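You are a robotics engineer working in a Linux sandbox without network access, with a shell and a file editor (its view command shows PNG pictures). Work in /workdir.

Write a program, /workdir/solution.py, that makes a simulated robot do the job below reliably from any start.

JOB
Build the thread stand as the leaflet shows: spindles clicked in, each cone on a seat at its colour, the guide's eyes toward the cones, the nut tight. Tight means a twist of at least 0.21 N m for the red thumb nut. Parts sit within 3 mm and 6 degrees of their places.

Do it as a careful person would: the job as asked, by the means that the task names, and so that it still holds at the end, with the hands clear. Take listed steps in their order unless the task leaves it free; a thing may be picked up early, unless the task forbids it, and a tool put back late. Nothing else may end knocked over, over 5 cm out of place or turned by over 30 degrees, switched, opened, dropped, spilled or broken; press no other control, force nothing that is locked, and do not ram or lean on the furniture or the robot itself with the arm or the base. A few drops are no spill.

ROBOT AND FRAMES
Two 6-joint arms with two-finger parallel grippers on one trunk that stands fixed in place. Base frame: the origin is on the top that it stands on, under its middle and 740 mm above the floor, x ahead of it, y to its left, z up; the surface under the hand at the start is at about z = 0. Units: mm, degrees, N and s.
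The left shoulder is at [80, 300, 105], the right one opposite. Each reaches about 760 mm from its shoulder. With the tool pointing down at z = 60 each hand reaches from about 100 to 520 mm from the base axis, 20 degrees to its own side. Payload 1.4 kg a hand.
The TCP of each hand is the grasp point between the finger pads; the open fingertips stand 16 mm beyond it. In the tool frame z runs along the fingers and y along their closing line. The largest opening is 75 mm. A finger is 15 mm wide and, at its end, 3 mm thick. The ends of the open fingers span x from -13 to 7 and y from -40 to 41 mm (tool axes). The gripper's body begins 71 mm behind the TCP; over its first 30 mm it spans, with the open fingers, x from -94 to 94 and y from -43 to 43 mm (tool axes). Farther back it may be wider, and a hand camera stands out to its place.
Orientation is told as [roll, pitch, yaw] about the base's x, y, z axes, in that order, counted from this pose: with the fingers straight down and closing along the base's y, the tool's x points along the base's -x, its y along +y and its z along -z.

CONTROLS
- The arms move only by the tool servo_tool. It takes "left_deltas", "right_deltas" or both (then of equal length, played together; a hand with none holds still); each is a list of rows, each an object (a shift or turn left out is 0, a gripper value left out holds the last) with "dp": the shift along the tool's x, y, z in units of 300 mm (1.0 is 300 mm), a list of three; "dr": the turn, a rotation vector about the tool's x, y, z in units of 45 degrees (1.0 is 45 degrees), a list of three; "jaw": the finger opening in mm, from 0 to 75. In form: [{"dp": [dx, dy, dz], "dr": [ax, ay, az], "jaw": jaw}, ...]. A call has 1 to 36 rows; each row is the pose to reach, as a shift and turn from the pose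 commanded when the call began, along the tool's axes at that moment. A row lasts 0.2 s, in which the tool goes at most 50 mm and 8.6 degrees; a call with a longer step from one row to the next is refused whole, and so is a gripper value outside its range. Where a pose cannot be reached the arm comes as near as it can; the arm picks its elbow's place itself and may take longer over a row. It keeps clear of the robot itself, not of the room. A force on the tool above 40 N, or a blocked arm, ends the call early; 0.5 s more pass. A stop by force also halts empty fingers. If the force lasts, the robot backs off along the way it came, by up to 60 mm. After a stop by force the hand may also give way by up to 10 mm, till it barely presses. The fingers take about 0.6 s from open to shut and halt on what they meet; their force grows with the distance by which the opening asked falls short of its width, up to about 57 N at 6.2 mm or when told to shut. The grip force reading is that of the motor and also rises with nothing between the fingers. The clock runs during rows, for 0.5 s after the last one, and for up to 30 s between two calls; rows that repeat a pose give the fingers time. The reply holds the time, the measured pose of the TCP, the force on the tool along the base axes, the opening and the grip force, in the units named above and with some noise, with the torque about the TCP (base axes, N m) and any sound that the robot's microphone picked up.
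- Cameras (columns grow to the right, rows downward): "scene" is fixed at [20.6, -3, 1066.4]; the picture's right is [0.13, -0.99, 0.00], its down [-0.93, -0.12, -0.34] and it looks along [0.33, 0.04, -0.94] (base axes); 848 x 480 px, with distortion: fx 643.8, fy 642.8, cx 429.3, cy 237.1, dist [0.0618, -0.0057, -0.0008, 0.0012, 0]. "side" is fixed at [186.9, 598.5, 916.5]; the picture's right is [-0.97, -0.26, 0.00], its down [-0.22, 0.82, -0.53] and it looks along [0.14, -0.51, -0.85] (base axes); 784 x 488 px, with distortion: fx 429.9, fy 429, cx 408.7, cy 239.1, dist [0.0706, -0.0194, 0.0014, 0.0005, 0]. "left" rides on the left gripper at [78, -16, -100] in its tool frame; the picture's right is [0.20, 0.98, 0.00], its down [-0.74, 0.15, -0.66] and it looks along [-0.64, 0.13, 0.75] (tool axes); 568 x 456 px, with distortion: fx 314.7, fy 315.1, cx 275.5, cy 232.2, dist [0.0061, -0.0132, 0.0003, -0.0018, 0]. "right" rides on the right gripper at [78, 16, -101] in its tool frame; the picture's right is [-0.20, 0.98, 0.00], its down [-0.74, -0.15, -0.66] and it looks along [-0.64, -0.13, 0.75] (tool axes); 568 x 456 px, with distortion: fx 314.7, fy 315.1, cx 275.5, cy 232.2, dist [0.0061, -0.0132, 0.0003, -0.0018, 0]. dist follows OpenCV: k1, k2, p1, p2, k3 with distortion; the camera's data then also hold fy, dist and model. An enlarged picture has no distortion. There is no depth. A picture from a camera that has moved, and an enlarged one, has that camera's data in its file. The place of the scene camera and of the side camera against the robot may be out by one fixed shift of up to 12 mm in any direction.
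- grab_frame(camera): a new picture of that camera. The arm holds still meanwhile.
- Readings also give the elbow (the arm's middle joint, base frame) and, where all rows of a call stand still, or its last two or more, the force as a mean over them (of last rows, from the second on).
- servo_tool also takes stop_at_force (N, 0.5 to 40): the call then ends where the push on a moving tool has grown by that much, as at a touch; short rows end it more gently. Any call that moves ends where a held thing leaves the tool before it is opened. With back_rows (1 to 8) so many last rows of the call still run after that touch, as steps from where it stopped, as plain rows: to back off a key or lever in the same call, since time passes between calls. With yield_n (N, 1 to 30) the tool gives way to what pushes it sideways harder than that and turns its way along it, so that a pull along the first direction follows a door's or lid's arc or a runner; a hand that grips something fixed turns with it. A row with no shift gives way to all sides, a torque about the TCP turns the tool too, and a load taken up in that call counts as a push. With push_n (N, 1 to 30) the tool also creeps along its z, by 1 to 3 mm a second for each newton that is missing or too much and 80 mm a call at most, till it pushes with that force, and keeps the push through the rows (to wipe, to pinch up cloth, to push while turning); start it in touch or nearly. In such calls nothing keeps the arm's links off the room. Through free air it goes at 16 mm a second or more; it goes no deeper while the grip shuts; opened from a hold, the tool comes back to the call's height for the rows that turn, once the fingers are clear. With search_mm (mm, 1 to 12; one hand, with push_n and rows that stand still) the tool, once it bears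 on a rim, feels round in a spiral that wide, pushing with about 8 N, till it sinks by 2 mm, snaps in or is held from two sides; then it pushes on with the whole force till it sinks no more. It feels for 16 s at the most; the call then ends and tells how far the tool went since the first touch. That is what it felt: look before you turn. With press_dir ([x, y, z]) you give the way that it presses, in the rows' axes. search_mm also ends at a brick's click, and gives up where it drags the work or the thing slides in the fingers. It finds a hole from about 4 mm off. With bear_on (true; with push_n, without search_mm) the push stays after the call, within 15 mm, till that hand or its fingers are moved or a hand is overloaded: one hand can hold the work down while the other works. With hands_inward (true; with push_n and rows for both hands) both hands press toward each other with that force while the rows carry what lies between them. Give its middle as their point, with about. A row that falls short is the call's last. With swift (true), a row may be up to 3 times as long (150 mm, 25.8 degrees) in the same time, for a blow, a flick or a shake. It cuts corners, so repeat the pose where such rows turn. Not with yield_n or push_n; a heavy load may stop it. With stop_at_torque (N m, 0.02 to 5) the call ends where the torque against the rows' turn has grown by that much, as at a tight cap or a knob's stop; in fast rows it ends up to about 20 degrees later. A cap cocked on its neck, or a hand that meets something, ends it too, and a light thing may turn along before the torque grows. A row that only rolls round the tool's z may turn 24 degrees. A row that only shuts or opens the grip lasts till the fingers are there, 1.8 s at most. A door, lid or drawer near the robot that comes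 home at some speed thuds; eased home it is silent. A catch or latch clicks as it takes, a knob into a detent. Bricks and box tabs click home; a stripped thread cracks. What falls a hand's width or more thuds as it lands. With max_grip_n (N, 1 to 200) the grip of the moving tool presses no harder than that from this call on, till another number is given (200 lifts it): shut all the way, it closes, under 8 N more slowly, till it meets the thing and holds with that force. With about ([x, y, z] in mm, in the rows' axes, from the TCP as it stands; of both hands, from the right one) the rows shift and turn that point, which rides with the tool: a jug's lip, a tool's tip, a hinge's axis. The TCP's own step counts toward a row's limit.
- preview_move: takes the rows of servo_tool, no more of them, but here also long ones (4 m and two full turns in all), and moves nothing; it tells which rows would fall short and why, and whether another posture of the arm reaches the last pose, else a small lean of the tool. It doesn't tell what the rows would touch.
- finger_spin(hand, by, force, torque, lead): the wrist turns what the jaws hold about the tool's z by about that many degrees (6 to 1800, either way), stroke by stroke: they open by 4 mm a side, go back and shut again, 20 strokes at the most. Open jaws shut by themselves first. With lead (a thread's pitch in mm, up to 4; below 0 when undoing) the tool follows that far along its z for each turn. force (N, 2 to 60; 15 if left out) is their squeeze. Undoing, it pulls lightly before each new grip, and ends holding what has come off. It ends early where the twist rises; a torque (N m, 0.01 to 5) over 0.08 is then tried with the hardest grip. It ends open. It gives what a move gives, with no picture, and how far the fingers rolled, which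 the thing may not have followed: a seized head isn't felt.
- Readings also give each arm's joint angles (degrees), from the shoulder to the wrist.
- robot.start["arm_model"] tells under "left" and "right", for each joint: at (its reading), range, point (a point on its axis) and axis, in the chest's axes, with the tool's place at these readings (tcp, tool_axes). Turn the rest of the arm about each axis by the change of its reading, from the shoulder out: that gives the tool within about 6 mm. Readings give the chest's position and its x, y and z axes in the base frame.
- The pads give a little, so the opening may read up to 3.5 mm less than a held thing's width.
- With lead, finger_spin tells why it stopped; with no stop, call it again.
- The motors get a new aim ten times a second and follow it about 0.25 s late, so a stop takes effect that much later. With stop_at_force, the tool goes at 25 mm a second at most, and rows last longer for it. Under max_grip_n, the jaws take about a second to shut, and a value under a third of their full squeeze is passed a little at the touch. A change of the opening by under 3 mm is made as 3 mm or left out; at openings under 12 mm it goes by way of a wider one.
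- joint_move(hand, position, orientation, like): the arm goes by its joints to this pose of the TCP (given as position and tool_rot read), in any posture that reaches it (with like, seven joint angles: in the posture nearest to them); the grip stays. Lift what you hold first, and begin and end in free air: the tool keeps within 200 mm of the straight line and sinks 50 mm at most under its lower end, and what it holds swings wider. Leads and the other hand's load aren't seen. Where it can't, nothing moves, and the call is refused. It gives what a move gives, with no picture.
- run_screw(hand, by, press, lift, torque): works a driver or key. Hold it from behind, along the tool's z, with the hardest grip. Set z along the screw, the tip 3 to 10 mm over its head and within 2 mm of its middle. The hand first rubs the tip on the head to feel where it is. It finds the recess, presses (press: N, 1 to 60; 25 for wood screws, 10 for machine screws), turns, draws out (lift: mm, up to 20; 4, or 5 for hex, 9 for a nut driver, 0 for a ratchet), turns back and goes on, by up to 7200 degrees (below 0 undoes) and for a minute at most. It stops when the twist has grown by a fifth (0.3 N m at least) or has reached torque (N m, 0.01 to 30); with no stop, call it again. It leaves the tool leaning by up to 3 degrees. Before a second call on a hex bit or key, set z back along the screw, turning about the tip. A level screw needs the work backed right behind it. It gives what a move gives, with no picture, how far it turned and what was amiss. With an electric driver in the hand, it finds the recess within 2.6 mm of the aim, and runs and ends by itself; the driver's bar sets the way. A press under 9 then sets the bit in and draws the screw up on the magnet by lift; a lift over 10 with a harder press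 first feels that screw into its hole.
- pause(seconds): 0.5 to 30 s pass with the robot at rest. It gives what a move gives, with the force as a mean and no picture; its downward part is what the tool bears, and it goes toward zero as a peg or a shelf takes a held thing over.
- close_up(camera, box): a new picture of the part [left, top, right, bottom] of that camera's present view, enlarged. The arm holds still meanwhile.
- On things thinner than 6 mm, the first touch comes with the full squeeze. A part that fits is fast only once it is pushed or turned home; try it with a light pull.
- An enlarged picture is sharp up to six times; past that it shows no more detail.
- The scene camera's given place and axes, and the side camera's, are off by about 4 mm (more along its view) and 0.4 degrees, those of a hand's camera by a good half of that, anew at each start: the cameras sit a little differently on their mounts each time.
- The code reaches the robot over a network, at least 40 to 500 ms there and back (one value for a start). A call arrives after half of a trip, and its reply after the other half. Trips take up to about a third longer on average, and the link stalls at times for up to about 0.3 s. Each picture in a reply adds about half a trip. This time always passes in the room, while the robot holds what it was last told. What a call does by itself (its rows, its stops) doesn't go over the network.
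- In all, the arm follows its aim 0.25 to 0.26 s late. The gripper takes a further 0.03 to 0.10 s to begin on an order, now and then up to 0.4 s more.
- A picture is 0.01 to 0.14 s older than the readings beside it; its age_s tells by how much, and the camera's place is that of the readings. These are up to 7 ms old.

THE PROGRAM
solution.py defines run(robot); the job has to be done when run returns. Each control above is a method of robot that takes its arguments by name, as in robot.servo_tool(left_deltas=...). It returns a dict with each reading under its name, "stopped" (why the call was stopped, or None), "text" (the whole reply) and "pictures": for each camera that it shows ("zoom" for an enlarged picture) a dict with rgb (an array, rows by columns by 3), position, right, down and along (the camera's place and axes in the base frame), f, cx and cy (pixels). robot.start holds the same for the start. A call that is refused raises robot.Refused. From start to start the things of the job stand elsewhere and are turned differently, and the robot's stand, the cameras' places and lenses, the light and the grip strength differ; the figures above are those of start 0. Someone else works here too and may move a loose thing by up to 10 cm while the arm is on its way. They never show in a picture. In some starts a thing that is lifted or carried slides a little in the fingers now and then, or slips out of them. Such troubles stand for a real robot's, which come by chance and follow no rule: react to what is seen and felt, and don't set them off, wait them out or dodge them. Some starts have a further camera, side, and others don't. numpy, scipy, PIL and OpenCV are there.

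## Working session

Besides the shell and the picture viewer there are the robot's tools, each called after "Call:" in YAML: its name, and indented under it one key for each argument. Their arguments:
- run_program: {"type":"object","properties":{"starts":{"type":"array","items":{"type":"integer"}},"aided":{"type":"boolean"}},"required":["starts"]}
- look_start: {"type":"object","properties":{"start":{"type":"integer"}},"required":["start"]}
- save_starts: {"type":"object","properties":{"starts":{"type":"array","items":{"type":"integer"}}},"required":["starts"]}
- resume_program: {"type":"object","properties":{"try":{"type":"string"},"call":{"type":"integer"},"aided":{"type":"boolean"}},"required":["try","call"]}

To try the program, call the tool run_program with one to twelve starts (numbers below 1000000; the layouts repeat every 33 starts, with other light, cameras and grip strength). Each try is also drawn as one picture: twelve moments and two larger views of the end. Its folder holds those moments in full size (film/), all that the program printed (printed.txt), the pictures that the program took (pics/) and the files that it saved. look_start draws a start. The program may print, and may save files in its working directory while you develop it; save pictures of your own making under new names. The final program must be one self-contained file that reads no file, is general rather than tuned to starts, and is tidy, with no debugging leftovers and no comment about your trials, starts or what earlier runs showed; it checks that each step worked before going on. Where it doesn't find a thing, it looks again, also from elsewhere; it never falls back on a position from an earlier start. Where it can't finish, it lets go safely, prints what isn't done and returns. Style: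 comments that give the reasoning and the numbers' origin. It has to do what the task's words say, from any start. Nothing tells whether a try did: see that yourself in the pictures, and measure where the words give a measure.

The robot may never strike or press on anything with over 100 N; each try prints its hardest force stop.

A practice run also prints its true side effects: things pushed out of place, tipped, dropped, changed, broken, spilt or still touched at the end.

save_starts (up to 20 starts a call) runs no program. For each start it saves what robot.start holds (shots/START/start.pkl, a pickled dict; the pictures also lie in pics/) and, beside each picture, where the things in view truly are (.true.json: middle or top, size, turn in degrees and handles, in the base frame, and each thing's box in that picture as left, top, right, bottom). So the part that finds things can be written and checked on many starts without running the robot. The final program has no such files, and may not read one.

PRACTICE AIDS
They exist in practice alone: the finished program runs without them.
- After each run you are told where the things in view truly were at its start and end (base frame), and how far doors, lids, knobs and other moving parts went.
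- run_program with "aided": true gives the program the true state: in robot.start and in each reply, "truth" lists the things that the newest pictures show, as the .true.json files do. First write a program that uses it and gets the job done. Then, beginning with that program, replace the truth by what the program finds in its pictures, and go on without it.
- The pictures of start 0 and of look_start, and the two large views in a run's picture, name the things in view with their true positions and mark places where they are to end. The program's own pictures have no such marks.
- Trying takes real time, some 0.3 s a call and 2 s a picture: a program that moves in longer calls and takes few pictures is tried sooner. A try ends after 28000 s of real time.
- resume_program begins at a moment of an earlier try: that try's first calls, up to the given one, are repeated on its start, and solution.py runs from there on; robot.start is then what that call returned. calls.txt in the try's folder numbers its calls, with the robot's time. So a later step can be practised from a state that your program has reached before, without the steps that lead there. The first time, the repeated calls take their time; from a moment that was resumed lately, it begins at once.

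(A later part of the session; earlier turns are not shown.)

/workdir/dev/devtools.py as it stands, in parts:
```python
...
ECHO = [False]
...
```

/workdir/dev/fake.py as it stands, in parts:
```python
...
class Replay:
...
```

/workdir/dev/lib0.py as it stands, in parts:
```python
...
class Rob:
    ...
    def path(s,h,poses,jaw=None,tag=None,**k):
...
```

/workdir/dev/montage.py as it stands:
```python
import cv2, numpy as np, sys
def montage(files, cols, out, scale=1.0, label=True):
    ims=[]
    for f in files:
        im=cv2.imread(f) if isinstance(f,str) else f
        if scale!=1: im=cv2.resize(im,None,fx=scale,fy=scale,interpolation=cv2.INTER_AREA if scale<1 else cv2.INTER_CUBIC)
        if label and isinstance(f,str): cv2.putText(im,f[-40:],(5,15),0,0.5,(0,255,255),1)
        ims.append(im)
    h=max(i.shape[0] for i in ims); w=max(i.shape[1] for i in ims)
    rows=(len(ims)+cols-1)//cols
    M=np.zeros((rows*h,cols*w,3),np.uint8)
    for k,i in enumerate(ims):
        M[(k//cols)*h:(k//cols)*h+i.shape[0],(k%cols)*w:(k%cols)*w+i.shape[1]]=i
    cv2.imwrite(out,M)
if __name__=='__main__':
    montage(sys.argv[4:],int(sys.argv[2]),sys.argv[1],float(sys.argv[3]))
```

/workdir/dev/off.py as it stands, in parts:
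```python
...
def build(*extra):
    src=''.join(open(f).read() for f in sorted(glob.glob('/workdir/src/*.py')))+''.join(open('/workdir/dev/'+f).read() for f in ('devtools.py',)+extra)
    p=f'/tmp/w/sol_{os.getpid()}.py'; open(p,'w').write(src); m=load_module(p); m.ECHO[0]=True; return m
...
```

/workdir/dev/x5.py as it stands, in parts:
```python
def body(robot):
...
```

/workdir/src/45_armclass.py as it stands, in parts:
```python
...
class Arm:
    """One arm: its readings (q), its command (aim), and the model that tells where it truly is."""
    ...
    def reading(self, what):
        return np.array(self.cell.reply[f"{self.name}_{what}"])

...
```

```bash
cd /workdir; for f in dev/devtools.py dev/xlib.py dev/x3.py dev/x4.py dev/x5.py dev/fake.py dev/fakepatch.py dev/tf.py dev/off.py dev/build.py; do echo "#### $f"; cat $f; done
```

```text
#### dev/devtools.py


# ---- development only ----
import os, pickle, time, traceback
np.set_printoptions(precision=2, suppress=True, linewidth=200)
class Spy:
    def __init__(s, robot):
        s.r = robot; s.start = robot.start; s.Refused = robot.Refused; s.log = []; s.n = 0; s.clock = 0
    def __getattr__(s, name):
        def f(**k):
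            t = time.time()
            try: r = getattr(s.r, name)(**k)
            except s.Refused as e:
                s.log.append(dict(name=name, args=k, refused=str(e))); raise
            s.n += 1; s.clock = r.get('clock', s.clock)
            lite = dict(r); lite['pictures'] = {c: {a: b for a, b in p.items() if a != 'rgb'} for c, p in r.get('pictures', {}).items()}
            s.log.append(dict(name=name, args=k, reply=lite, n=s.n, dt=time.time() - t))
            for l in r['text'].split('\n'):
                if l and name not in ('close_up', 'grab_frame') and not l.startswith(('clock', 'left_', 'right_', 'chest', 'left joints', 'right joints', 'truth')): say('   |', l[:200])
            return r
        return f
SPY = None; NOTE_N = [0]; LINES = []; DRAW = [True]
def say(*a):
    LINES.append(f'[{SPY.n if SPY else 0}] ' + ' '.join(str(x) for x in a))
    if ECHO[0]: print(LINES[-1])
ECHO = [False]
def overlay(view, things, others=()):
    im = np.ascontiguousarray(np.clip(view.image, 0, 255).astype(np.uint8)[..., ::-1])
    for t in things:
        pts, px, nr, col = view.outline(t, [*things, *others])
        if not len(pts): continue
        sc = view.scale(pts.mean(0)); off = view.find_edges(px, nr, col, 1.5 + 0.15 * sc)
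        for p, o in zip(px, off):
            cv2.circle(im, (int(round(p[0] * 8)), int(round(p[1] * 8))), 8, (0, 255, 0) if abs(o) < 0.8 + 0.15 * sc else (0, 0, 255), -1, cv2.LINE_AA, 3)
    return im
def note(*a):
    out = []; views = things = None
    for x in a:
        if isinstance(x, list) and x and isinstance(x[0], View): views = x
        elif isinstance(x, list) and x and isinstance(x[0], Thing):
            things = x; out += [f'<{t.name} {t.T[:3, 3].round(1)} lean {lean_of(t.T) / DEG:.1f} yaw {yaw_of(t.T) / DEG:.1f} sup {getattr(t, "support", -1):.2f}/{getattr(t, "seen", -1)}>' for t in x]
        elif isinstance(x, np.ndarray) and x.shape == (6,) and np.abs(x[:3]).max() < 0.5: out.append(f'rot{(x[:3] / DEG).round(2)} mm{x[3:].round(2)}')
        elif isinstance(x, (float, np.floating)): out.append(f'{x:.2f}')
        else: out.append(x)
    if views and things and DRAW[0]:
        NOTE_N[0] += 1; os.makedirs('ov', exist_ok=True)
        ims = [overlay(v, things, CELL[0].things if CELL[0] and False else ()) for v in views]; H = max(i.shape[0] for i in ims)
        name = f'ov_{NOTE_N[0]:03d}.jpg'
        cv2.imwrite(name, np.hstack([np.pad(i, ((0, H - i.shape[0]), (0, 2), (0, 0))) for i in ims]), [1, 85]); out.append(name)
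    say(*out)
CELL = [None]
def truth_things(start):
    return start.get('truth', [])
def dev_run(robot, body):
    global SPY
    SPY = Spy(robot); t0 = time.time(); c0 = time.process_time()
    try: body(SPY)
    except Exception:
        say(traceback.format_exc()); print(traceback.format_exc()[-900:])
    finally:
        start = dict(robot.start)
        pickle.dump(dict(start=start, log=SPY.log), open('log.pkl', 'wb'))
        open('notes.txt', 'w').write('\n'.join(LINES) + '\n')
        print(f'calls {SPY.n} clock {SPY.clock:.0f} real {time.time() - t0:.0f} cpu {time.process_time() - c0:.0f}')
#### dev/xlib.py
def from_truth(t):
    shape = {'thread stand base': BASE, 'grey cone seat': SEAT, 'square mast': MAST, 'thread guide bar': BAR, 'steel spindle': SPINDLE}.get(t['name'], CONE if 'cone' in t['name'] else NUT)
    name = {BASE: 'base', SEAT: 'seat', MAST: 'mast', BAR: 'bar', SPINDLE: 'spindle', NUT: 'nut'}.get(shape, t['name'].split()[0] + ' cone')
    T = level(*t['centre'][:2], t['foot_top_z'][0], t['yaw'] * DEG)
    if shape is BAR: T = T @ shift(0, 14, 0)
    return Thing(name, shape, T)
def truth_world(truth, leaflet=(566, 83, -94.5), nut=None):
    things = [from_truth(t) for t in truth if 'spindle' not in t['name']]
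    things.sort(key=lambda t: t.name != 'base')
    mast = [t for t in things if t.name == 'mast'][0]; x, y = mast.T[:2, 3]
    things += [Thing('spindle', SPINDLE, level(x, y + 42 * k, 9)) for k in range(5, 0, -1)]
    things.append(Thing('rack', RACK, level(x, y + 105, 0, -90 * DEG)))
    things.append(Thing('leaflet', LEAFLET, level(*leaflet[:2], 0, leaflet[2] * DEG)))
    if nut and not [t for t in things if t.name == 'nut']: things.append(Thing('nut', NUT, level(*nut)))
    return things
def save_state(cell, name):
    st = dict(n=SPY.n, things=[(t.name, t.T) for t in cell.things], arms=[dict(errors=a.errors, aim=a.aim, way=a.way, load=a.load, mount=a.mount, in_hand=a.in_hand, held=cell.things.index(a.held) if a.held else None) for a in cell.arms])
    pickle.dump(st, open(f'state_{name}.pkl', 'wb')); say('state', name)
    pickle.dump(dict(errors=[a.errors for a in cell.arms]), open('cal.pkl', 'wb'))
def shape_named(n): return CONE if 'cone' in n else dict(base=BASE, seat=SEAT, mast=MAST, bar=BAR, spindle=SPINDLE, nut=NUT, rack=RACK, rest=REST, leaflet=LEAFLET)[n]
def load_state(robot, run, name):
    st = pickle.load(open(f'/workdir/runs/{run}/state_{name}.pkl', 'rb')); first = pickle.load(open(f'/workdir/runs/{run}/log.pkl', 'rb'))['start']
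    now = robot.start; robot.start = first; cell = CELL[0] = Cell(robot); cell.reply = now; cell.unknown = []
    cell.things = [Thing(n, shape_named(n), T) for n, T in st['things']]
    for a, s in zip(cell.arms, st['arms']):
        a.q = solve_joints(a.foot, a.read_pose()); h = s.pop('held'); a.__dict__.update(s); a.held = None if h is None else cell.things[h]
    return cell
def named(cell, n): return [t for t in cell.things if t.name == n]
#### dev/x3.py
def body(robot):
    if type(robot.r).__name__ == "Fake": cell = CELL[0] = Cell(robot); cell.things = truth_world(robot.start['truth'], nut=(468, -50, 0)); rise_from_start(cell); cell.unknown = []
    else:
        cell = CELL[0] = Cell(robot); things = truth_world(robot.start['truth'], nut=(468, -50, 0)); base = things[0]; true = base.T; cell.things = [base]
        rise_from_start(cell); DRAW[0] = False
        sightings = {arm: [] for arm in cell.arms}
        calibrate(cell, base, sightings, true, 4, (280, 450), (30, 88))
        cell.unknown = []; cell.things = things
        calibrate(cell, base, sightings, true, 5, (180, 330), (25, 88)); DRAW[0] = True
        save_state(cell, 'cal')
    base = cell.things[0]
    part = named(cell, 'spindle')[0]; goal = base.T @ shift(*HOLES[0], 3)
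    move = plan(cell, part, goal, 40); note('plan', move.cost, move.arm.name, move.arm.joints_for(part.T @ move.grip) / DEG, move.arm.joints_for(goal @ move.seat @ move.grip) / DEG)
    pick(cell, part, move); arm = move.arm
    cell.travel(arm, arm.joints_for(shift(0, 0, 35) @ goal @ move.seat @ inv(arm.in_hand)))
    point = apply(goal, (0, 0, 15))
    eyes = [arm] + watch(cell, arm, point, [base])
    save_state(cell, 'hover')
    for eye in eyes: cell.view(eye); cell.view(eye, part.T[:3, 3] + 10 * UP, 40)
    target = base.at(base.T); sight_work(cell, arm, eyes, target, point + 35 * UP, 130, True)
def run(robot): dev_run(robot, body)
#### dev/x4.py
def body(robot):
    cell = load_state(robot, '010_start0', 'hover'); arm = cell.arms[1]; base = cell.things[0]; part = arm.held; eyes = [arm, cell.arms[0]]
    seat = shift(*HOLES[0], PLATE_TOP - PIN) @ turn(2, yaw_of(inv(base.T) @ part.T))
    point = apply(base.T @ seat, (0, 0, 25)); seen = base
    for k in range(5):
        if k:
            T = shift(0, 0, PIN + 3) @ seen.T @ seat @ inv(arm.in_hand)
            arm.glide(T, 10); arm.settle(T, 0.3, arm.in_hand[:3, 3]); note('settled', twist_between(T @ arm.in_hand, part.T))
        seen = sight_work(cell, eyes, base, point, 100, 4.5 if k == 0 else 1.5)
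        off = twist_between(shift(0, 0, PIN + 3) @ seen.T @ seat, part.T); note('off', off)
        if k and np.hypot(*off[3:5]) < 0.4: break
    goal = seen.T @ seat; T = goal @ inv(arm.in_hand)
    arm.glide(shift(0, 0, 6) @ T, 3); note('down', twist_between(goal, part.T), arm.reading('contact_force'))
    for F in (3, 6, 10, 14, 18, 22, 26, 30):
        arm.ramp([arm.bear(T, goal[:3, 3], (0, 0, -F))]); note(F, twist_between(goal, part.T), arm.reading('mean force'), arm.reading('wrist_torque'))
    arm.ramp([arm.bear(T, goal[:3, 3], (0, 0, -1))]); note(twist_between(goal, part.T), arm.reading('mean force'))
    seen = sight_work(cell, eyes, base, point, 100, 3); note('off', twist_between(seen.T @ seat, part.T))
    arm.ramp([arm.bear(T, goal[:3, 3], (0, 0, 4))]); note('pull', twist_between(goal, part.T), arm.reading('mean force'))
    arm.ramp([arm.bear(T, goal[:3, 3], (0, 0, -1))])
    let_go(cell, arm); cell.view(cell.arms[0], point, 60)
    cell.park(cell.arms[0]); save_state(cell, 'one')
def run(robot): dev_run(robot, body)
#### dev/x5.py
def body(robot):
    cell = CELL[0] = Cell(robot); rise_from_start(cell); cell.unknown = []
    arm = cell.arms[1]; data = []
    def rec(tag): data.append((tag, arm.q, arm.aim))
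    T = shift(335, 105, 110) @ tool_turn(56 * DEG, 20 * DEG); cell.things = [Thing("c", Shape([box((130, 900), (-900, -50), (0, 205)), box((130, 300), (-900, 900), (0, 100))]), np.eye(4))]
    cell.travel(arm, arm.joints_for(T)); rec('arrive'); q0 = arm.aim; s = np.array([1, -1, 1, -1, 1, 1]) * DEG
    robot.pause(seconds=2); arm.send([q0]); rec('wait')
    for k in list(range(1, 17)) + list(range(15, -13, -1)): arm.send([q0 + s * 0.15 * k]); rec('stair')
    rng = np.random.default_rng(0)
    for rows in (1, 3, 8):
        for k in range(12):
            goal = arm.q + s * (-1) ** k * (0.6 + rng.uniform(0.2, 1.5, 6))
            arm.send(list(np.linspace(arm.aim, goal, rows + 1)[1:])); rec(f'step{rows}')
    for k in range(12):
        goal = q0 + s * rng.uniform(-1, 1, 6)
        arm.send([goal + FRICTION * (-1) ** i * a for i, a in enumerate(np.linspace(2.5, 0, 14))]); rec('dither')
    pickle.dump(data, open('k.pkl', 'wb'))
def run(robot): dev_run(robot, body)
#### dev/fake.py
"""A kinematic stand-in for the robot, to catch slips of the pen before a real run; and a replay of logged runs."""
import sys,pickle,json,glob,os,numpy as np,cv2,importlib.util
from scipy.spatial.transform import Rotation as Ro
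def load_module(path='/workdir/solution.py'):
    sp=importlib.util.spec_from_file_location('sol',path); m=importlib.util.module_from_spec(sp); sys.modules['sol']=m; sp.loader.exec_module(m); return m
class Refused(Exception): pass
class End(BaseException): pass
class Replay:
    Refused=Refused
    def __init__(s,run,strict=True):
        s.dir=f'/workdir/runs/{run}'; d=pickle.load(open(s.dir+'/log.pkl','rb')); s.start=d['start']; s.log=d['log']; s.i=0; s.stop=None
        fs=sorted((f for f in glob.glob(s.dir+'/pics/*.png') if '/000_' not in f),key=lambda f:int(os.path.basename(f).split('_')[0])); s.files=dict(zip([e['n'] for e in s.log if e.get('reply',{}).get('pictures')],fs))
    def __getattr__(s,name):
        def f(**k):
            if s.i>=len(s.log): raise End('log over')
            e=s.log[s.i]
            if s.stop and e.get('n',0)>=s.stop: raise End('stop')
            s.i+=1
            if e['name']!=name: raise End(f'diverged at {s.i}: {name} vs {e["name"]}')
            if 'refused' in e: raise Refused(e['refused'])
            return s.reply(e)
        return f
    def reply(s,e):
        r=dict(e['reply']); r['pictures']={}
        for c,p in e['reply']['pictures'].items():
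            r['pictures'][c]=dict(p,rgb=cv2.imread(s.files[e['n']])[...,::-1].copy())
        return r
class Fake:
    Refused=Refused
    def __init__(s,n,m):
        s.start=pickle.load(open(f'/workdir/shots/{n}/start.pkl','rb')); s.m=m; T={}
        for f in glob.glob(f'/workdir/shots/{n}/pics/*.true.json'):
            for t in json.load(open(f))['things']: T[(t['name'],tuple(t['centre']))]=t
        s.start['truth']=list(T.values()); s.state={k:v for k,v in s.start.items() if k not in('pictures',)}; s.state['text']=''; s.state['pictures']={}
    def get(s,h): return s.m.pose(Ro.from_euler('xyz',s.state[h+'_tool_rot'],degrees=True).as_rotvec(),s.state[h+'_position'])@s.m.TOOL_DOWN
    def put(s,h,T): s.state[h+'_position']=T[:3,3].tolist(); s.state[h+'_tool_rot']=Ro.from_matrix((T@s.m.TOOL_DOWN)[:3,:3]).as_euler('xyz',degrees=True).tolist()
    def joint_move(s,hand,position,orientation,**k):
        s.state[hand+'_position']=position; s.state[hand+'_tool_rot']=orientation; return dict(s.state)
    def servo_tool(s,**k):
        for h in('left','right'):
            if h+'_deltas' in k:
                T0=s.get(h); prev=np.eye(4)
                for r in k[h+'_deltas']:
                    T=s.m.pose(np.array(r['dr'])*np.pi/4,np.array(r['dp'])*300); w=s.m.twist_between(prev,T); prev=T
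                    if np.linalg.norm(w[3:])>50 or np.degrees(np.linalg.norm(w[:3]))>8.6: raise Refused(f'long row {np.linalg.norm(w[3:])} {np.degrees(np.linalg.norm(w[:3]))}')
                    if 'jaw' in r: s.state[h+'_gripper_width']=r['jaw']
                s.put(h,T0@T); s.state['clock']+=0.2*len(k[h+'_deltas'])+.5
        return dict(s.state)
    def pause(s,**k): return dict(s.state)
    def grab_frame(s,camera): return dict(s.state,pictures={camera:s.start['pictures'][camera]})
    def close_up(s,camera,box): return dict(text='',pictures={'zoom':s.start['pictures'][camera]})
#### dev/fakepatch.py
def _insp(cell,arm,part,reach): pass
m.inspect=_insp
_j=m.Arm.jaws
def jaws(s,opening,rows=4,**k):
    _j(s,opening if opening>0 or 'max_grip_n' not in k else W[0],rows)
W=[10]; m.Arm.jaws=jaws
_p=m.pick
def pick(cell,part,move): W[0]=m.KINDS[part.shape].width; _p(cell,part,move)
m.pick=pick
#### dev/tf.py
import sys; sys.path.insert(0,'/workdir/dev')
from fake import *
m=load_module(); m.ECHO[0]=True; m.DRAW[0]=False
if len(sys.argv)>2: exec(sys.argv[2])
m.run(Fake(int(sys.argv[1]),m))
#### dev/off.py
import sys; sys.path.insert(0,'/workdir/dev')
from fake import *
from montage import montage
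np.set_printoptions(precision=2,suppress=True,linewidth=170)
def build(*extra):
    src=''.join(open(f).read() for f in sorted(glob.glob('/workdir/src/*.py')))+''.join(open('/workdir/dev/'+f).read() for f in ('devtools.py',)+extra)
    p=f'/tmp/w/sol_{os.getpid()}.py'; open(p,'w').write(src); m=load_module(p); m.ECHO[0]=True; return m
def run_views(m,run,errors=None,only=None):
    """all pictures of a run as Views with calibrated cameras: {n:(view,eye,q,way)}"""
    R=Replay(run); c=m.Cell(R); c.unknown=[]
    if errors is None: errors=pickle.load(open(R.dir+'/cal.pkl','rb'))['errors']
    for a,e in zip(c.arms,errors): a.errors=e
    out={}
    for e in R.log:
        if 'refused' in e: continue
        if 'left_position' in e['reply']:
            c.reply=e['reply']; [a.update() for a in c.arms]
        if e['reply']['pictures'] and (only is None or e['n'] in only):
            name=e['args']['camera']; eye={'left':c.arms[0],'right':c.arms[1]}.get(name,name)
            T=eye.tcp()@eye.lens_mount() if name in('left','right') else c.places[name]
            v=m.View(list(R.reply(e)['pictures'].values())[0],m.Thing(name,None,T),c.blockers(eye)); v.tcps=[a.tcp() for a in c.arms]; v.reply=c.reply
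            v.rgb=list(R.reply(e)['pictures'].values())[0]['rgb']; out[e['n']]=v
    return c,out
def plane(v,O,ex,ey,xs,ys,s,step=None,gain=1):
    """picture of the plane O + x ex + y ey, with a mm grid"""
    x=np.arange(xs[0],xs[1],1/s); y=np.arange(ys[1],ys[0],-1/s); X,Y=np.meshgrid(x,y)
    P=np.array(O,float)+X[...,None]*np.array(ex)+Y[...,None]*np.array(ey); px=v.project(P).astype(np.float32)
    im=cv2.remap(np.ascontiguousarray(v.rgb[...,::-1]),px[...,0],px[...,1],cv2.INTER_CUBIC)
    if gain!=1: im=(255*(im/255.)**gain).astype(np.uint8)
    if step:
        g=im.copy()
        for a in np.arange(np.ceil(xs[0]/step)*step,xs[1],step): u=int(round((a-xs[0])*s)); cv2.line(g,(u,0),(u,len(y)),(255,255,0),1)
        for a in np.arange(np.ceil(ys[0]/step)*step,ys[1],step): u=int(round((ys[1]-a)*s)); cv2.line(g,(0,u),(len(x),u),(255,255,0),1)
        im=cv2.addWeighted(im,.75,g,.25,0)
        for a in np.arange(np.ceil(xs[0]/step/2)*step*2,xs[1],2*step): cv2.putText(im,f'{a:g}',(int((a-xs[0])*s)-5,10),0,.35,(0,0,255),1)
        for a in np.arange(np.ceil(ys[0]/step/2)*step*2,ys[1],2*step): cv2.putText(im,f'{a:g}',(0,int((ys[1]-a)*s)+4),0,.35,(0,0,255),1)
    return im
def tile(ims,cols,out='/workdir/dev/m1.png',scale=1): montage(ims,cols,out,scale)
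def side(m,v,T,xs,zs,s,step,gain=1):
    d=v.camera.T[:3,3]-T[:3,3]; ex=m.unit(np.cross(T[:3,2],d)); return plane(v,T[:3,3],ex,T[:3,2],xs,zs,s,step,gain)
def tune(m,make,p0,cases,reach=3,rounds=4,sd=2.):
    """cases: list of (views, T, cov). Fits shape parameters and poses together."""
    from scipy.optimize import least_squares
    p=np.array(p0,float); Ts=[c[1] for c in cases]; n=len(p)
    for r in range(rounds):
        data=[]; S=make(*p); dS=[make(*(p+1e-3*e)) for e in np.eye(n)]
        for k,(vs,T0,cov) in enumerate(cases):
            for v in vs:
                eye=m.apply(m.inv(Ts[k]),v.camera.T[:3,3]); rows=S.edges(eye); t=m.Thing('x',S,Ts[k])
                pts,px,nr,col=v.outline(t)
                if not len(pts): continue
                loc=m.apply(m.inv(Ts[k]),pts); sc=v.scale(pts.mean(0)); off=v.find_edges(px,nr,col,max(2,reach*sc*.55**r))
                G=[]
                for s2 in dS:
                    e2=s2.edges(eye)[:,:3]; i=np.linalg.norm(loc[:,None]-e2[None],axis=2).argmin(1); d=(e2[i]-loc)/1e-3; d[np.linalg.norm(d,axis=1)>20]=0; G.append(d)
                ok=np.isfinite(off); data.append((k,v,loc[ok],np.array(G)[:,ok],nr[ok],((px*nr).sum(1)+off)[ok],sc))
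        def res(x):
            o=[]
            for k,v,loc,G,nr,goal,sc in data:
                o.append(((v.project(m.apply(m.nudged(Ts[k],x[n+6*k:n+6*k+6]),loc+np.tensordot(x[:n],G,1)))*nr).sum(1)-goal)/(.3+.05*sc))
            for k,(vs,T0,cov) in enumerate(cases): o.append(np.linalg.cholesky(np.linalg.inv(cov)).T@m.twist_between(T0,m.nudged(Ts[k],x[n+6*k:n+6*k+6])))
            return np.r_[np.concatenate(o),(p+x[:n]-p0)/sd]
        s=least_squares(res,np.zeros(n+6*len(cases)),loss='soft_l1',x_scale='jac'); p=p+s.x[:n]; Ts=[m.nudged(T,s.x[n+6*k:n+6*k+6]) for k,T in enumerate(Ts)]
    print('params',p,'+-',np.sqrt(np.diag(np.linalg.pinv(s.jac.T@s.jac)))[:n]); return p,Ts
#### dev/build.py
import sys,glob
src=''.join(open(f).read() for f in sorted(glob.glob('/workdir/src/*.py')))
extra=''.join(open(f).read() for f in ['/workdir/dev/devtools.py']+sys.argv[1:])
open('/workdir/solution.py','w').write(src+extra)
```

```bash
mkdir -p /tmp/w; cd /tmp/w; cat > /workdir/dev/a5.py <<'EOF'
import sys; sys.path.insert(0,'/workdir/dev')
from off import *
m=build('xlib.py','x5.py'); m.ECHO[0]=False
D=[]
_s=m.Arm.send
def send(s,aims,*a,**k):
    _s(s,aims,*a,**k)
    if s.name=='right': D.append((len(aims),s.aim.copy(),s.q.copy(),s.reading('contact_force')))
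m.Arm.send=send
try: m.body(Replay('013_start0'))
except BaseException as e: print('end',e)
pickle.dump(D,open('/tmp/w/fr.pkl','wb'))
i0=[i for i,d in enumerate(D) if d[0]==1][0]
q0=D[i0][1]; print(np.degrees(q0))
for n,a,q,F in D[i0-1:]: print(n,'aim',np.degrees(a-q0),'q',np.degrees(q-q0),'lead',np.degrees(a-q))
EOF
python3 /workdir/dev/a5.py
```

```text
end servo_tool was refused: row 1 steps farther than a row can; nothing moved
[56.21 43.52 47.31 68.32 -0.43 -0.48]
29 aim [0. 0. 0. 0. 0. 0.] q [ 0.17 -0.5  -1.06  0.81  0.14  0.  ] lead [-0.17  0.5   1.06 -0.81 -0.14 -0.  ]
1 aim [0. 0. 0. 0. 0. 0.] q [ 0.18 -0.42 -1.12  0.89  0.15  0.  ] lead [-0.18  0.42  1.12 -0.89 -0.15 -0.  ]
1 aim [ 0.15 -0.15  0.15 -0.15  0.15  0.15] q [ 0.2  -0.33 -1.09  0.87  0.15  0.02] lead [-0.05  0.18  1.24 -1.02 -0.    0.13]
1 aim [ 0.3 -0.3  0.3 -0.3  0.3  0.3] q [ 0.28 -0.47 -0.22 -0.06  0.22  0.19] lead [ 0.02  0.17  0.52 -0.24  0.08  0.11]
1 aim [ 0.45 -0.45  0.45 -0.45  0.45  0.45] q [ 0.34 -0.34  0.21 -0.23  0.14  0.24] lead [ 0.11 -0.11  0.24 -0.22  0.31  0.21]
1 aim [ 0.6 -0.6  0.6 -0.6  0.6  0.6] q [ 0.41 -0.47  0.49 -0.47  0.2   0.4 ] lead [ 0.19 -0.13  0.11 -0.13  0.4   0.2 ]
1 aim [ 0.75 -0.75  0.75 -0.75  0.75  0.75] q [ 0.49 -0.36  0.32 -0.41  0.3   0.39] lead [ 0.26 -0.39  0.43 -0.34  0.45  0.36]
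1 aim [ 0.9 -0.9  0.9 -0.9  0.9  0.9] q [ 0.65 -0.35  0.62 -0.52  0.53  0.73] lead [ 0.25 -0.55  0.28 -0.38  0.37  0.17]
1 aim [ 1.05 -1.05  1.05 -1.05  1.05  1.05] q [ 0.82 -0.45  0.79 -0.69  0.69  0.88] lead [ 0.23 -0.6   0.26 -0.36  0.36  0.17]
1 aim [ 1.2 -1.2  1.2 -1.2  1.2  1.2] q [ 0.96 -0.67  1.43 -1.41  0.81  0.92] lead [ 0.24 -0.53 -0.23  0.21  0.39  0.28]
1 aim [ 1.35 -1.35  1.35 -1.35  1.35  1.35] q [ 1.13 -0.67  1.45 -1.43  0.93  0.98] lead [ 0.22 -0.68 -0.1   0.08  0.42  0.37]
1 aim [ 1.5 -1.5  1.5 -1.5  1.5  1.5] q [ 1.14 -0.69  1.49 -1.44  0.93  0.99] lead [ 0.36 -0.81  0.01 -0.06  0.57  0.51]
1 aim [ 1.65 -1.65  1.65 -1.65  1.65  1.65] q [ 1.4  -0.8   1.56 -1.5   1.31  1.42] lead [ 0.25 -0.85  0.09 -0.15  0.34  0.23]
1 aim [ 1.8 -1.8  1.8 -1.8  1.8  1.8] q [ 1.48 -0.77  1.52 -1.48  1.33  1.49] lead [ 0.32 -1.03  0.28 -0.32  0.47  0.31]
1 aim [ 1.95 -1.95  1.95 -1.95  1.95  1.95] q [ 1.66 -0.75  1.41 -1.39  1.4   1.66] lead [ 0.29 -1.2   0.54 -0.56  0.55  0.29]
1 aim [ 2.1 -2.1  2.1 -2.1  2.1  2.1] q [ 1.74 -1.18  1.85 -1.9   1.54  1.73] lead [ 0.36 -0.92  0.25 -0.2   0.56  0.37]
1 aim [ 2.25 -2.25  2.25 -2.25  2.25  2.25] q [ 2.08 -1.21  1.79 -1.8   2.03  1.96] lead [ 0.17 -1.04  0.46 -0.45  0.22  0.29]
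1 aim [ 2.4 -2.4  2.4 -2.4  2.4  2.4] q [ 2.15 -1.31  1.97 -1.88  2.06  2.02] lead [ 0.25 -1.09  0.43 -0.52  0.34  0.38]
1 aim [ 2.25 -2.25  2.25 -2.25  2.25  2.25] q [ 2.15 -1.46  2.23 -2.09  2.06  2.02] lead [ 0.1  -0.79  0.02 -0.16  0.19  0.23]
1 aim [ 2.1 -2.1  2.1 -2.1  2.1  2.1] q [ 2.08 -1.38  2.1  -1.94  2.07  2.05] lead [ 0.02 -0.72 -0.   -0.16  0.03  0.05]
1 aim [ 1.95 -1.95  1.95 -1.95  1.95  1.95] q [ 2.05 -1.31  1.93 -1.84  2.06  2.02] lead [-0.1  -0.64  0.02 -0.11 -0.11 -0.07]
1 aim [ 1.8 -1.8  1.8 -1.8  1.8  1.8] q [ 1.99 -1.41  2.05 -1.96  2.08  2.06] lead [-0.19 -0.39 -0.25  0.16 -0.28 -0.26]
1 aim [ 1.65 -1.65  1.65 -1.65  1.65  1.65] q [ 1.9  -1.34  2.15 -1.84  1.83  1.97] lead [-0.25 -0.31 -0.5   0.19 -0.18 -0.32]
1 aim [ 1.5 -1.5  1.5 -1.5  1.5  1.5] q [ 1.83 -1.35  2.12 -1.8   1.84  2.  ] lead [-0.33 -0.15 -0.62  0.3  -0.34 -0.5 ]
1 aim [ 1.35 -1.35  1.35 -1.35  1.35  1.35] q [ 1.65 -1.44  2.33 -1.92  1.57  1.56] lead [-0.3   0.09 -0.98  0.57 -0.22 -0.21]
1 aim [ 1.2 -1.2  1.2 -1.2  1.2  1.2] q [ 1.54 -1.34  2.12 -1.81  1.52  1.45] lead [-0.34  0.14 -0.92  0.61 -0.32 -0.25]
1 aim [ 1.05 -1.05  1.05 -1.05  1.05  1.05] q [ 1.48 -1.37  2.18 -1.75  1.6   1.4 ] lead [-0.43  0.32 -1.13  0.7  -0.55 -0.35]
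1 aim [ 0.9 -0.9  0.9 -0.9  0.9  0.9] q [ 1.43 -1.34  2.12 -1.71  1.48  1.36] lead [-0.53  0.44 -1.22  0.81 -0.58 -0.46]
1 aim [ 0.75 -0.75  0.75 -0.75  0.75  0.75] q [ 1.05 -1.16  0.69 -0.68  1.22  1.18] lead [-0.3   0.41  0.06 -0.07 -0.47 -0.43]
1 aim [ 0.6 -0.6  0.6 -0.6  0.6  0.6] q [ 1.05 -1.2   0.84 -0.78  1.36  1.28] lead [-0.45  0.6  -0.24  0.18 -0.76 -0.68]
1 aim [ 0.45 -0.45  0.45 -0.45  0.45  0.45] q [ 0.63 -1.06  0.63 -0.62  0.56  0.8 ] lead [-0.18  0.61 -0.18  0.17 -0.11 -0.35]
1 aim [ 0.3 -0.3  0.3 -0.3  0.3  0.3] q [ 0.45 -1.14  0.79 -0.7   0.39  0.63] lead [-0.15  0.84 -0.49  0.4  -0.09 -0.33]
1 aim [ 0.15 -0.15  0.15 -0.15  0.15  0.15] q [ 0.38 -1.16  0.82 -0.71  0.37  0.56] lead [-0.23  1.01 -0.67  0.56 -0.22 -0.41]
1 aim [0. 0. 0. 0. 0. 0.] q [ 0.35 -0.96  0.87 -0.56  0.42  0.44] lead [-0.35  0.96 -0.87  0.56 -0.42 -0.44]
1 aim [-0.15  0.15 -0.15  0.15 -0.15 -0.15] q [ 0.27 -0.85  0.8  -0.4   0.35  0.27] lead [-0.42  1.   -0.95  0.55 -0.5  -0.42]
1 aim [-0.3  0.3 -0.3  0.3 -0.3 -0.3] q [ 0.06 -0.82  1.03 -0.56  0.14 -0.01] lead [-0.36  1.12 -1.33  0.86 -0.44 -0.29]
1 aim [-0.45  0.45 -0.45  0.45 -0.45 -0.45] q [-0.18  0.27 -0.64  0.72 -0.06 -0.05] lead [-0.27  0.18  0.19 -0.27 -0.39 -0.4 ]
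1 aim [-0.6  0.6 -0.6  0.6 -0.6 -0.6] q [-0.3   0.33 -0.82  0.84 -0.11 -0.17] lead [-0.3   0.27  0.22 -0.24 -0.49 -0.43]
1 aim [-0.75  0.75 -0.75  0.75 -0.75 -0.75] q [-0.43  0.16 -0.47  0.57 -0.16 -0.29] lead [-0.32  0.59 -0.28  0.18 -0.59 -0.46]
1 aim [-0.9  0.9 -0.9  0.9 -0.9 -0.9] q [-0.63  0.24 -0.64  0.65 -0.19 -0.38] lead [-0.27  0.66 -0.26  0.25 -0.71 -0.52]
1 aim [-1.05  1.05 -1.05  1.05 -1.05 -1.05] q [-0.9   0.4  -0.89  0.96 -0.82 -0.73] lead [-0.15  0.65 -0.16  0.09 -0.23 -0.32]
1 aim [-1.2  1.2 -1.2  1.2 -1.2 -1.2] q [-1.05  0.45 -0.94  0.97 -0.97 -0.87] lead [-0.15  0.75 -0.26  0.23 -0.23 -0.33]
1 aim [-1.35  1.35 -1.35  1.35 -1.35 -1.35] q [-1.03  0.44 -0.92  0.96 -0.86 -0.85] lead [-0.32  0.91 -0.43  0.39 -0.49 -0.5 ]
1 aim [-1.5  1.5 -1.5  1.5 -1.5 -1.5] q [-1.32  0.87 -1.1   1.33 -1.25 -1.42] lead [-0.18  0.63 -0.4   0.17 -0.25 -0.08]
1 aim [-1.65  1.65 -1.65  1.65 -1.65 -1.65] q [-1.41  0.86 -1.03  1.27 -1.28 -1.5 ] lead [-0.24  0.79 -0.62  0.38 -0.37 -0.15]
1 aim [-1.8  1.8 -1.8  1.8 -1.8 -1.8] q [-1.51  0.83 -1.06  1.33 -1.31 -1.59] lead [-0.29  0.97 -0.74  0.47 -0.49 -0.21]
1 aim [ 0.12 -0.32 -0.2   0.51  0.55  0.39] q [-0.3   0.67 -0.89  1.07  0.27  0.02] lead [ 0.42 -0.99  0.69 -0.56  0.28  0.37]
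1 aim [-1.89  2.42 -2.4   3.08 -1.6  -0.78] q [-1.69  1.33 -1.8   2.56 -1.51 -0.83] lead [-0.19  1.09 -0.6   0.52 -0.08  0.05]
1 aim [ 0.22  0.48 -0.05  1.53  0.41  0.67] q [-0.31  1.14 -0.8   1.71 -0.06  0.2 ] lead [ 0.53 -0.66  0.75 -0.18  0.47  0.48]
1 aim [-1.5   2.49 -1.64  2.68 -1.74 -1.44] q [-1.1   1.75 -1.34  2.57 -1.22 -0.94] lead [-0.4   0.74 -0.3   0.1  -0.51 -0.51]
1 aim [0.5  0.45 0.76 0.5  0.47 0.71] q [ 0.18  1.37 -0.33  1.21  0.3   0.38] lead [ 0.32 -0.92  1.09 -0.71  0.17  0.33]
1 aim [-1.51  2.68 -1.31  2.95 -1.18 -0.83] q [-1.34  1.69 -0.67  2.66 -1.1  -0.6 ] lead [-0.17  0.99 -0.64  0.29 -0.08 -0.23]
1 aim [ 0.09 -0.27  1.34  1.39  0.44  0.62] q [-0.27  1.12  0.68  1.86  0.32  0.42] lead [ 0.36 -1.38  0.67 -0.46  0.13  0.2 ]
1 aim [-1.84  2.36 -0.63  3.81 -0.78 -1.19] q [-1.7   1.52 -0.06  3.5  -0.53 -1.14] lead [-0.15  0.83 -0.57  0.31 -0.25 -0.05]
1 aim [-0.79 -0.36  1.77  2.39  1.41 -0.26] q [-1.29  0.62  1.87  2.24  1.13 -0.56] lead [ 0.51 -0.98 -0.1   0.15  0.28  0.3 ]
1 aim [-2.53  1.62  0.48  4.08  0.03 -1.43] q [-2.23  0.78  1.56  3.4   0.23 -1.37] lead [-0.3   0.83 -1.08  0.67 -0.2  -0.06]
1 aim [-0.9  -0.27  2.48  1.85  1.42  0.3 ] q [-1.31  0.64  1.75  2.55  1.2  -0.  ] lead [ 0.41 -0.91  0.73 -0.7   0.23  0.31]
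1 aim [-2.37  2.66  0.48  3.49 -0.42 -2.01] q [-2.    1.3   1.57  2.99 -0.21 -1.54] lead [-0.37  1.36 -1.1   0.5  -0.22 -0.47]
3 aim [-0.63 -0.74  3.02  1.64  1.4   0.56] q [-0.92  0.05  3.24  1.56  1.07  0.28] lead [ 0.3  -0.79 -0.22  0.08  0.32  0.28]
3 aim [-2.96  1.45  1.45  3.01 -0.41 -1.54] q [-2.8   0.43  2.63  2.2  -0.15 -1.24] lead [-0.16  1.02 -1.18  0.81 -0.27 -0.3 ]
3 aim [-1.46 -1.32  4.35  0.19  0.8   0.51] q [-1.7   0.03  3.44  0.88  0.52  0.11] lead [ 0.24 -1.35  0.91 -0.69  0.28  0.4 ]
3 aim [-3.7   2.08  2.63  2.8  -1.55 -1.93] q [-3.56  1.41  2.99  2.3  -1.27 -1.51] lead [-0.15  0.68 -0.37  0.5  -0.28 -0.43]
3 aim [-2.56 -0.66  4.95  0.43  0.16 -0.4 ] q [-2.92  0.37  4.68  0.71 -0.18 -0.69] lead [ 0.36 -1.03  0.27 -0.28  0.34  0.29]
3 aim [-4.76  2.37  3.53  2.21 -1.56 -2.7 ] q [-4.66  1.87  3.88  1.96 -1.09 -2.59] lead [-0.1   0.49 -0.34  0.25 -0.47 -0.11]
3 aim [-3.81  0.12  5.48  1.12  0.65 -1.77] q [-4.22  1.3   4.91  1.43  0.44 -2.06] lead [ 0.41 -1.18  0.57 -0.3   0.21  0.29]
3 aim [-6.01  2.76  2.9   2.31 -1.46 -2.95] q [-5.74  1.88  3.86  1.77 -0.91 -2.66] lead [-0.27  0.89 -0.95  0.55 -0.54 -0.29]
3 aim [-4.5   0.52  5.91  0.24  0.22 -1.55] q [-4.77  1.55  5.47  0.54 -0.16 -2.01] lead [ 0.28 -1.03  0.44 -0.3   0.38  0.46]
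3 aim [-6.73  2.65  4.51  1.71 -1.72 -3.53] q [-6.65  2.05  4.59  1.7  -1.42 -3.37] lead [-0.07  0.59 -0.08  0.01 -0.29 -0.17]
3 aim [-4.8   0.52  5.76  0.37  0.44 -1.75] q [-5.19  1.72  5.16  0.87 -0.12 -2.32] lead [ 0.39 -1.2   0.6  -0.51  0.56  0.57]
3 aim [-7.23  3.    3.64  2.45 -2.02 -3.31] q [-7.09  2.27  4.17  2.03 -1.76 -3.12] lead [-0.14  0.74 -0.52  0.42 -0.26 -0.19]
8 aim [-5.76  0.29  5.02  0.16 -0.42 -1.24] q [-6.07  1.52  4.48  0.79 -0.82 -1.71] lead [ 0.31 -1.23  0.54 -0.63  0.4   0.47]
8 aim [-6.88  2.79  3.58  2.43 -1.97 -3.42] q [-6.62  2.13  3.94  1.96 -1.43 -2.84] lead [-0.26  0.66 -0.36  0.47 -0.55 -0.58]
8 aim [-4.59  1.17  5.86  1.09 -0.13 -1.49] q [-4.83  1.85  5.48  1.35 -0.46 -1.79] lead [ 0.24 -0.68  0.39 -0.26  0.33  0.31]
8 aim [-6.27  3.92  3.67  2.55 -1.61 -3.71] q [-6.17  3.42  3.7   2.53 -1.36 -3.51] lead [-0.1   0.5  -0.03  0.02 -0.25 -0.21]
8 aim [-4.23  1.96  4.95  0.43 -0.15 -2.47] q [-4.5   2.75  4.9   0.63 -0.46 -2.63] lead [ 0.27 -0.79  0.05 -0.2   0.31  0.17]
8 aim [-6.45  4.6   3.23  2.68 -2.47 -4.41] q [-6.21  3.69  3.69  2.12 -1.98 -4.03] lead [-0.23  0.92 -0.46  0.55 -0.49 -0.37]
8 aim [-4.29  2.57  4.67  0.45 -0.25 -3.02] q [-4.65  3.59  4.1   0.9  -0.71 -3.37] lead [ 0.36 -1.03  0.57 -0.45  0.45  0.35]
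8 aim [-5.96  5.58  2.57  2.45 -1.76 -4.85] q [-5.71  4.61  3.05  1.99 -1.24 -4.42] lead [-0.26  0.97 -0.47  0.46 -0.51 -0.43]
8 aim [-4.23  3.69  5.12  0.45 -0.43 -2.62] q [-4.58  4.52  4.36  1.03 -0.99 -3.22] lead [ 0.35 -0.83  0.76 -0.58  0.55  0.6 ]
8 aim [-6.65  6.09  3.15  2.08 -2.66 -4.28] q [-6.38  5.5   3.63  1.7  -2.19 -4.12] lead [-0.27  0.59 -0.48  0.38 -0.47 -0.16]
8 aim [-4.83  3.92  5.68  0.81 -0.74 -2.35] q [-5.17  5.02  5.42  0.89 -1.24 -2.93] lead [ 0.34 -1.1   0.26 -0.09  0.5   0.58]
8 aim [-6.2   6.32  4.54  2.64 -2.16 -4.24] q [-5.97  5.59  4.91  2.39 -1.69 -3.94] lead [-0.22  0.73 -0.37  0.25 -0.46 -0.3 ]
```

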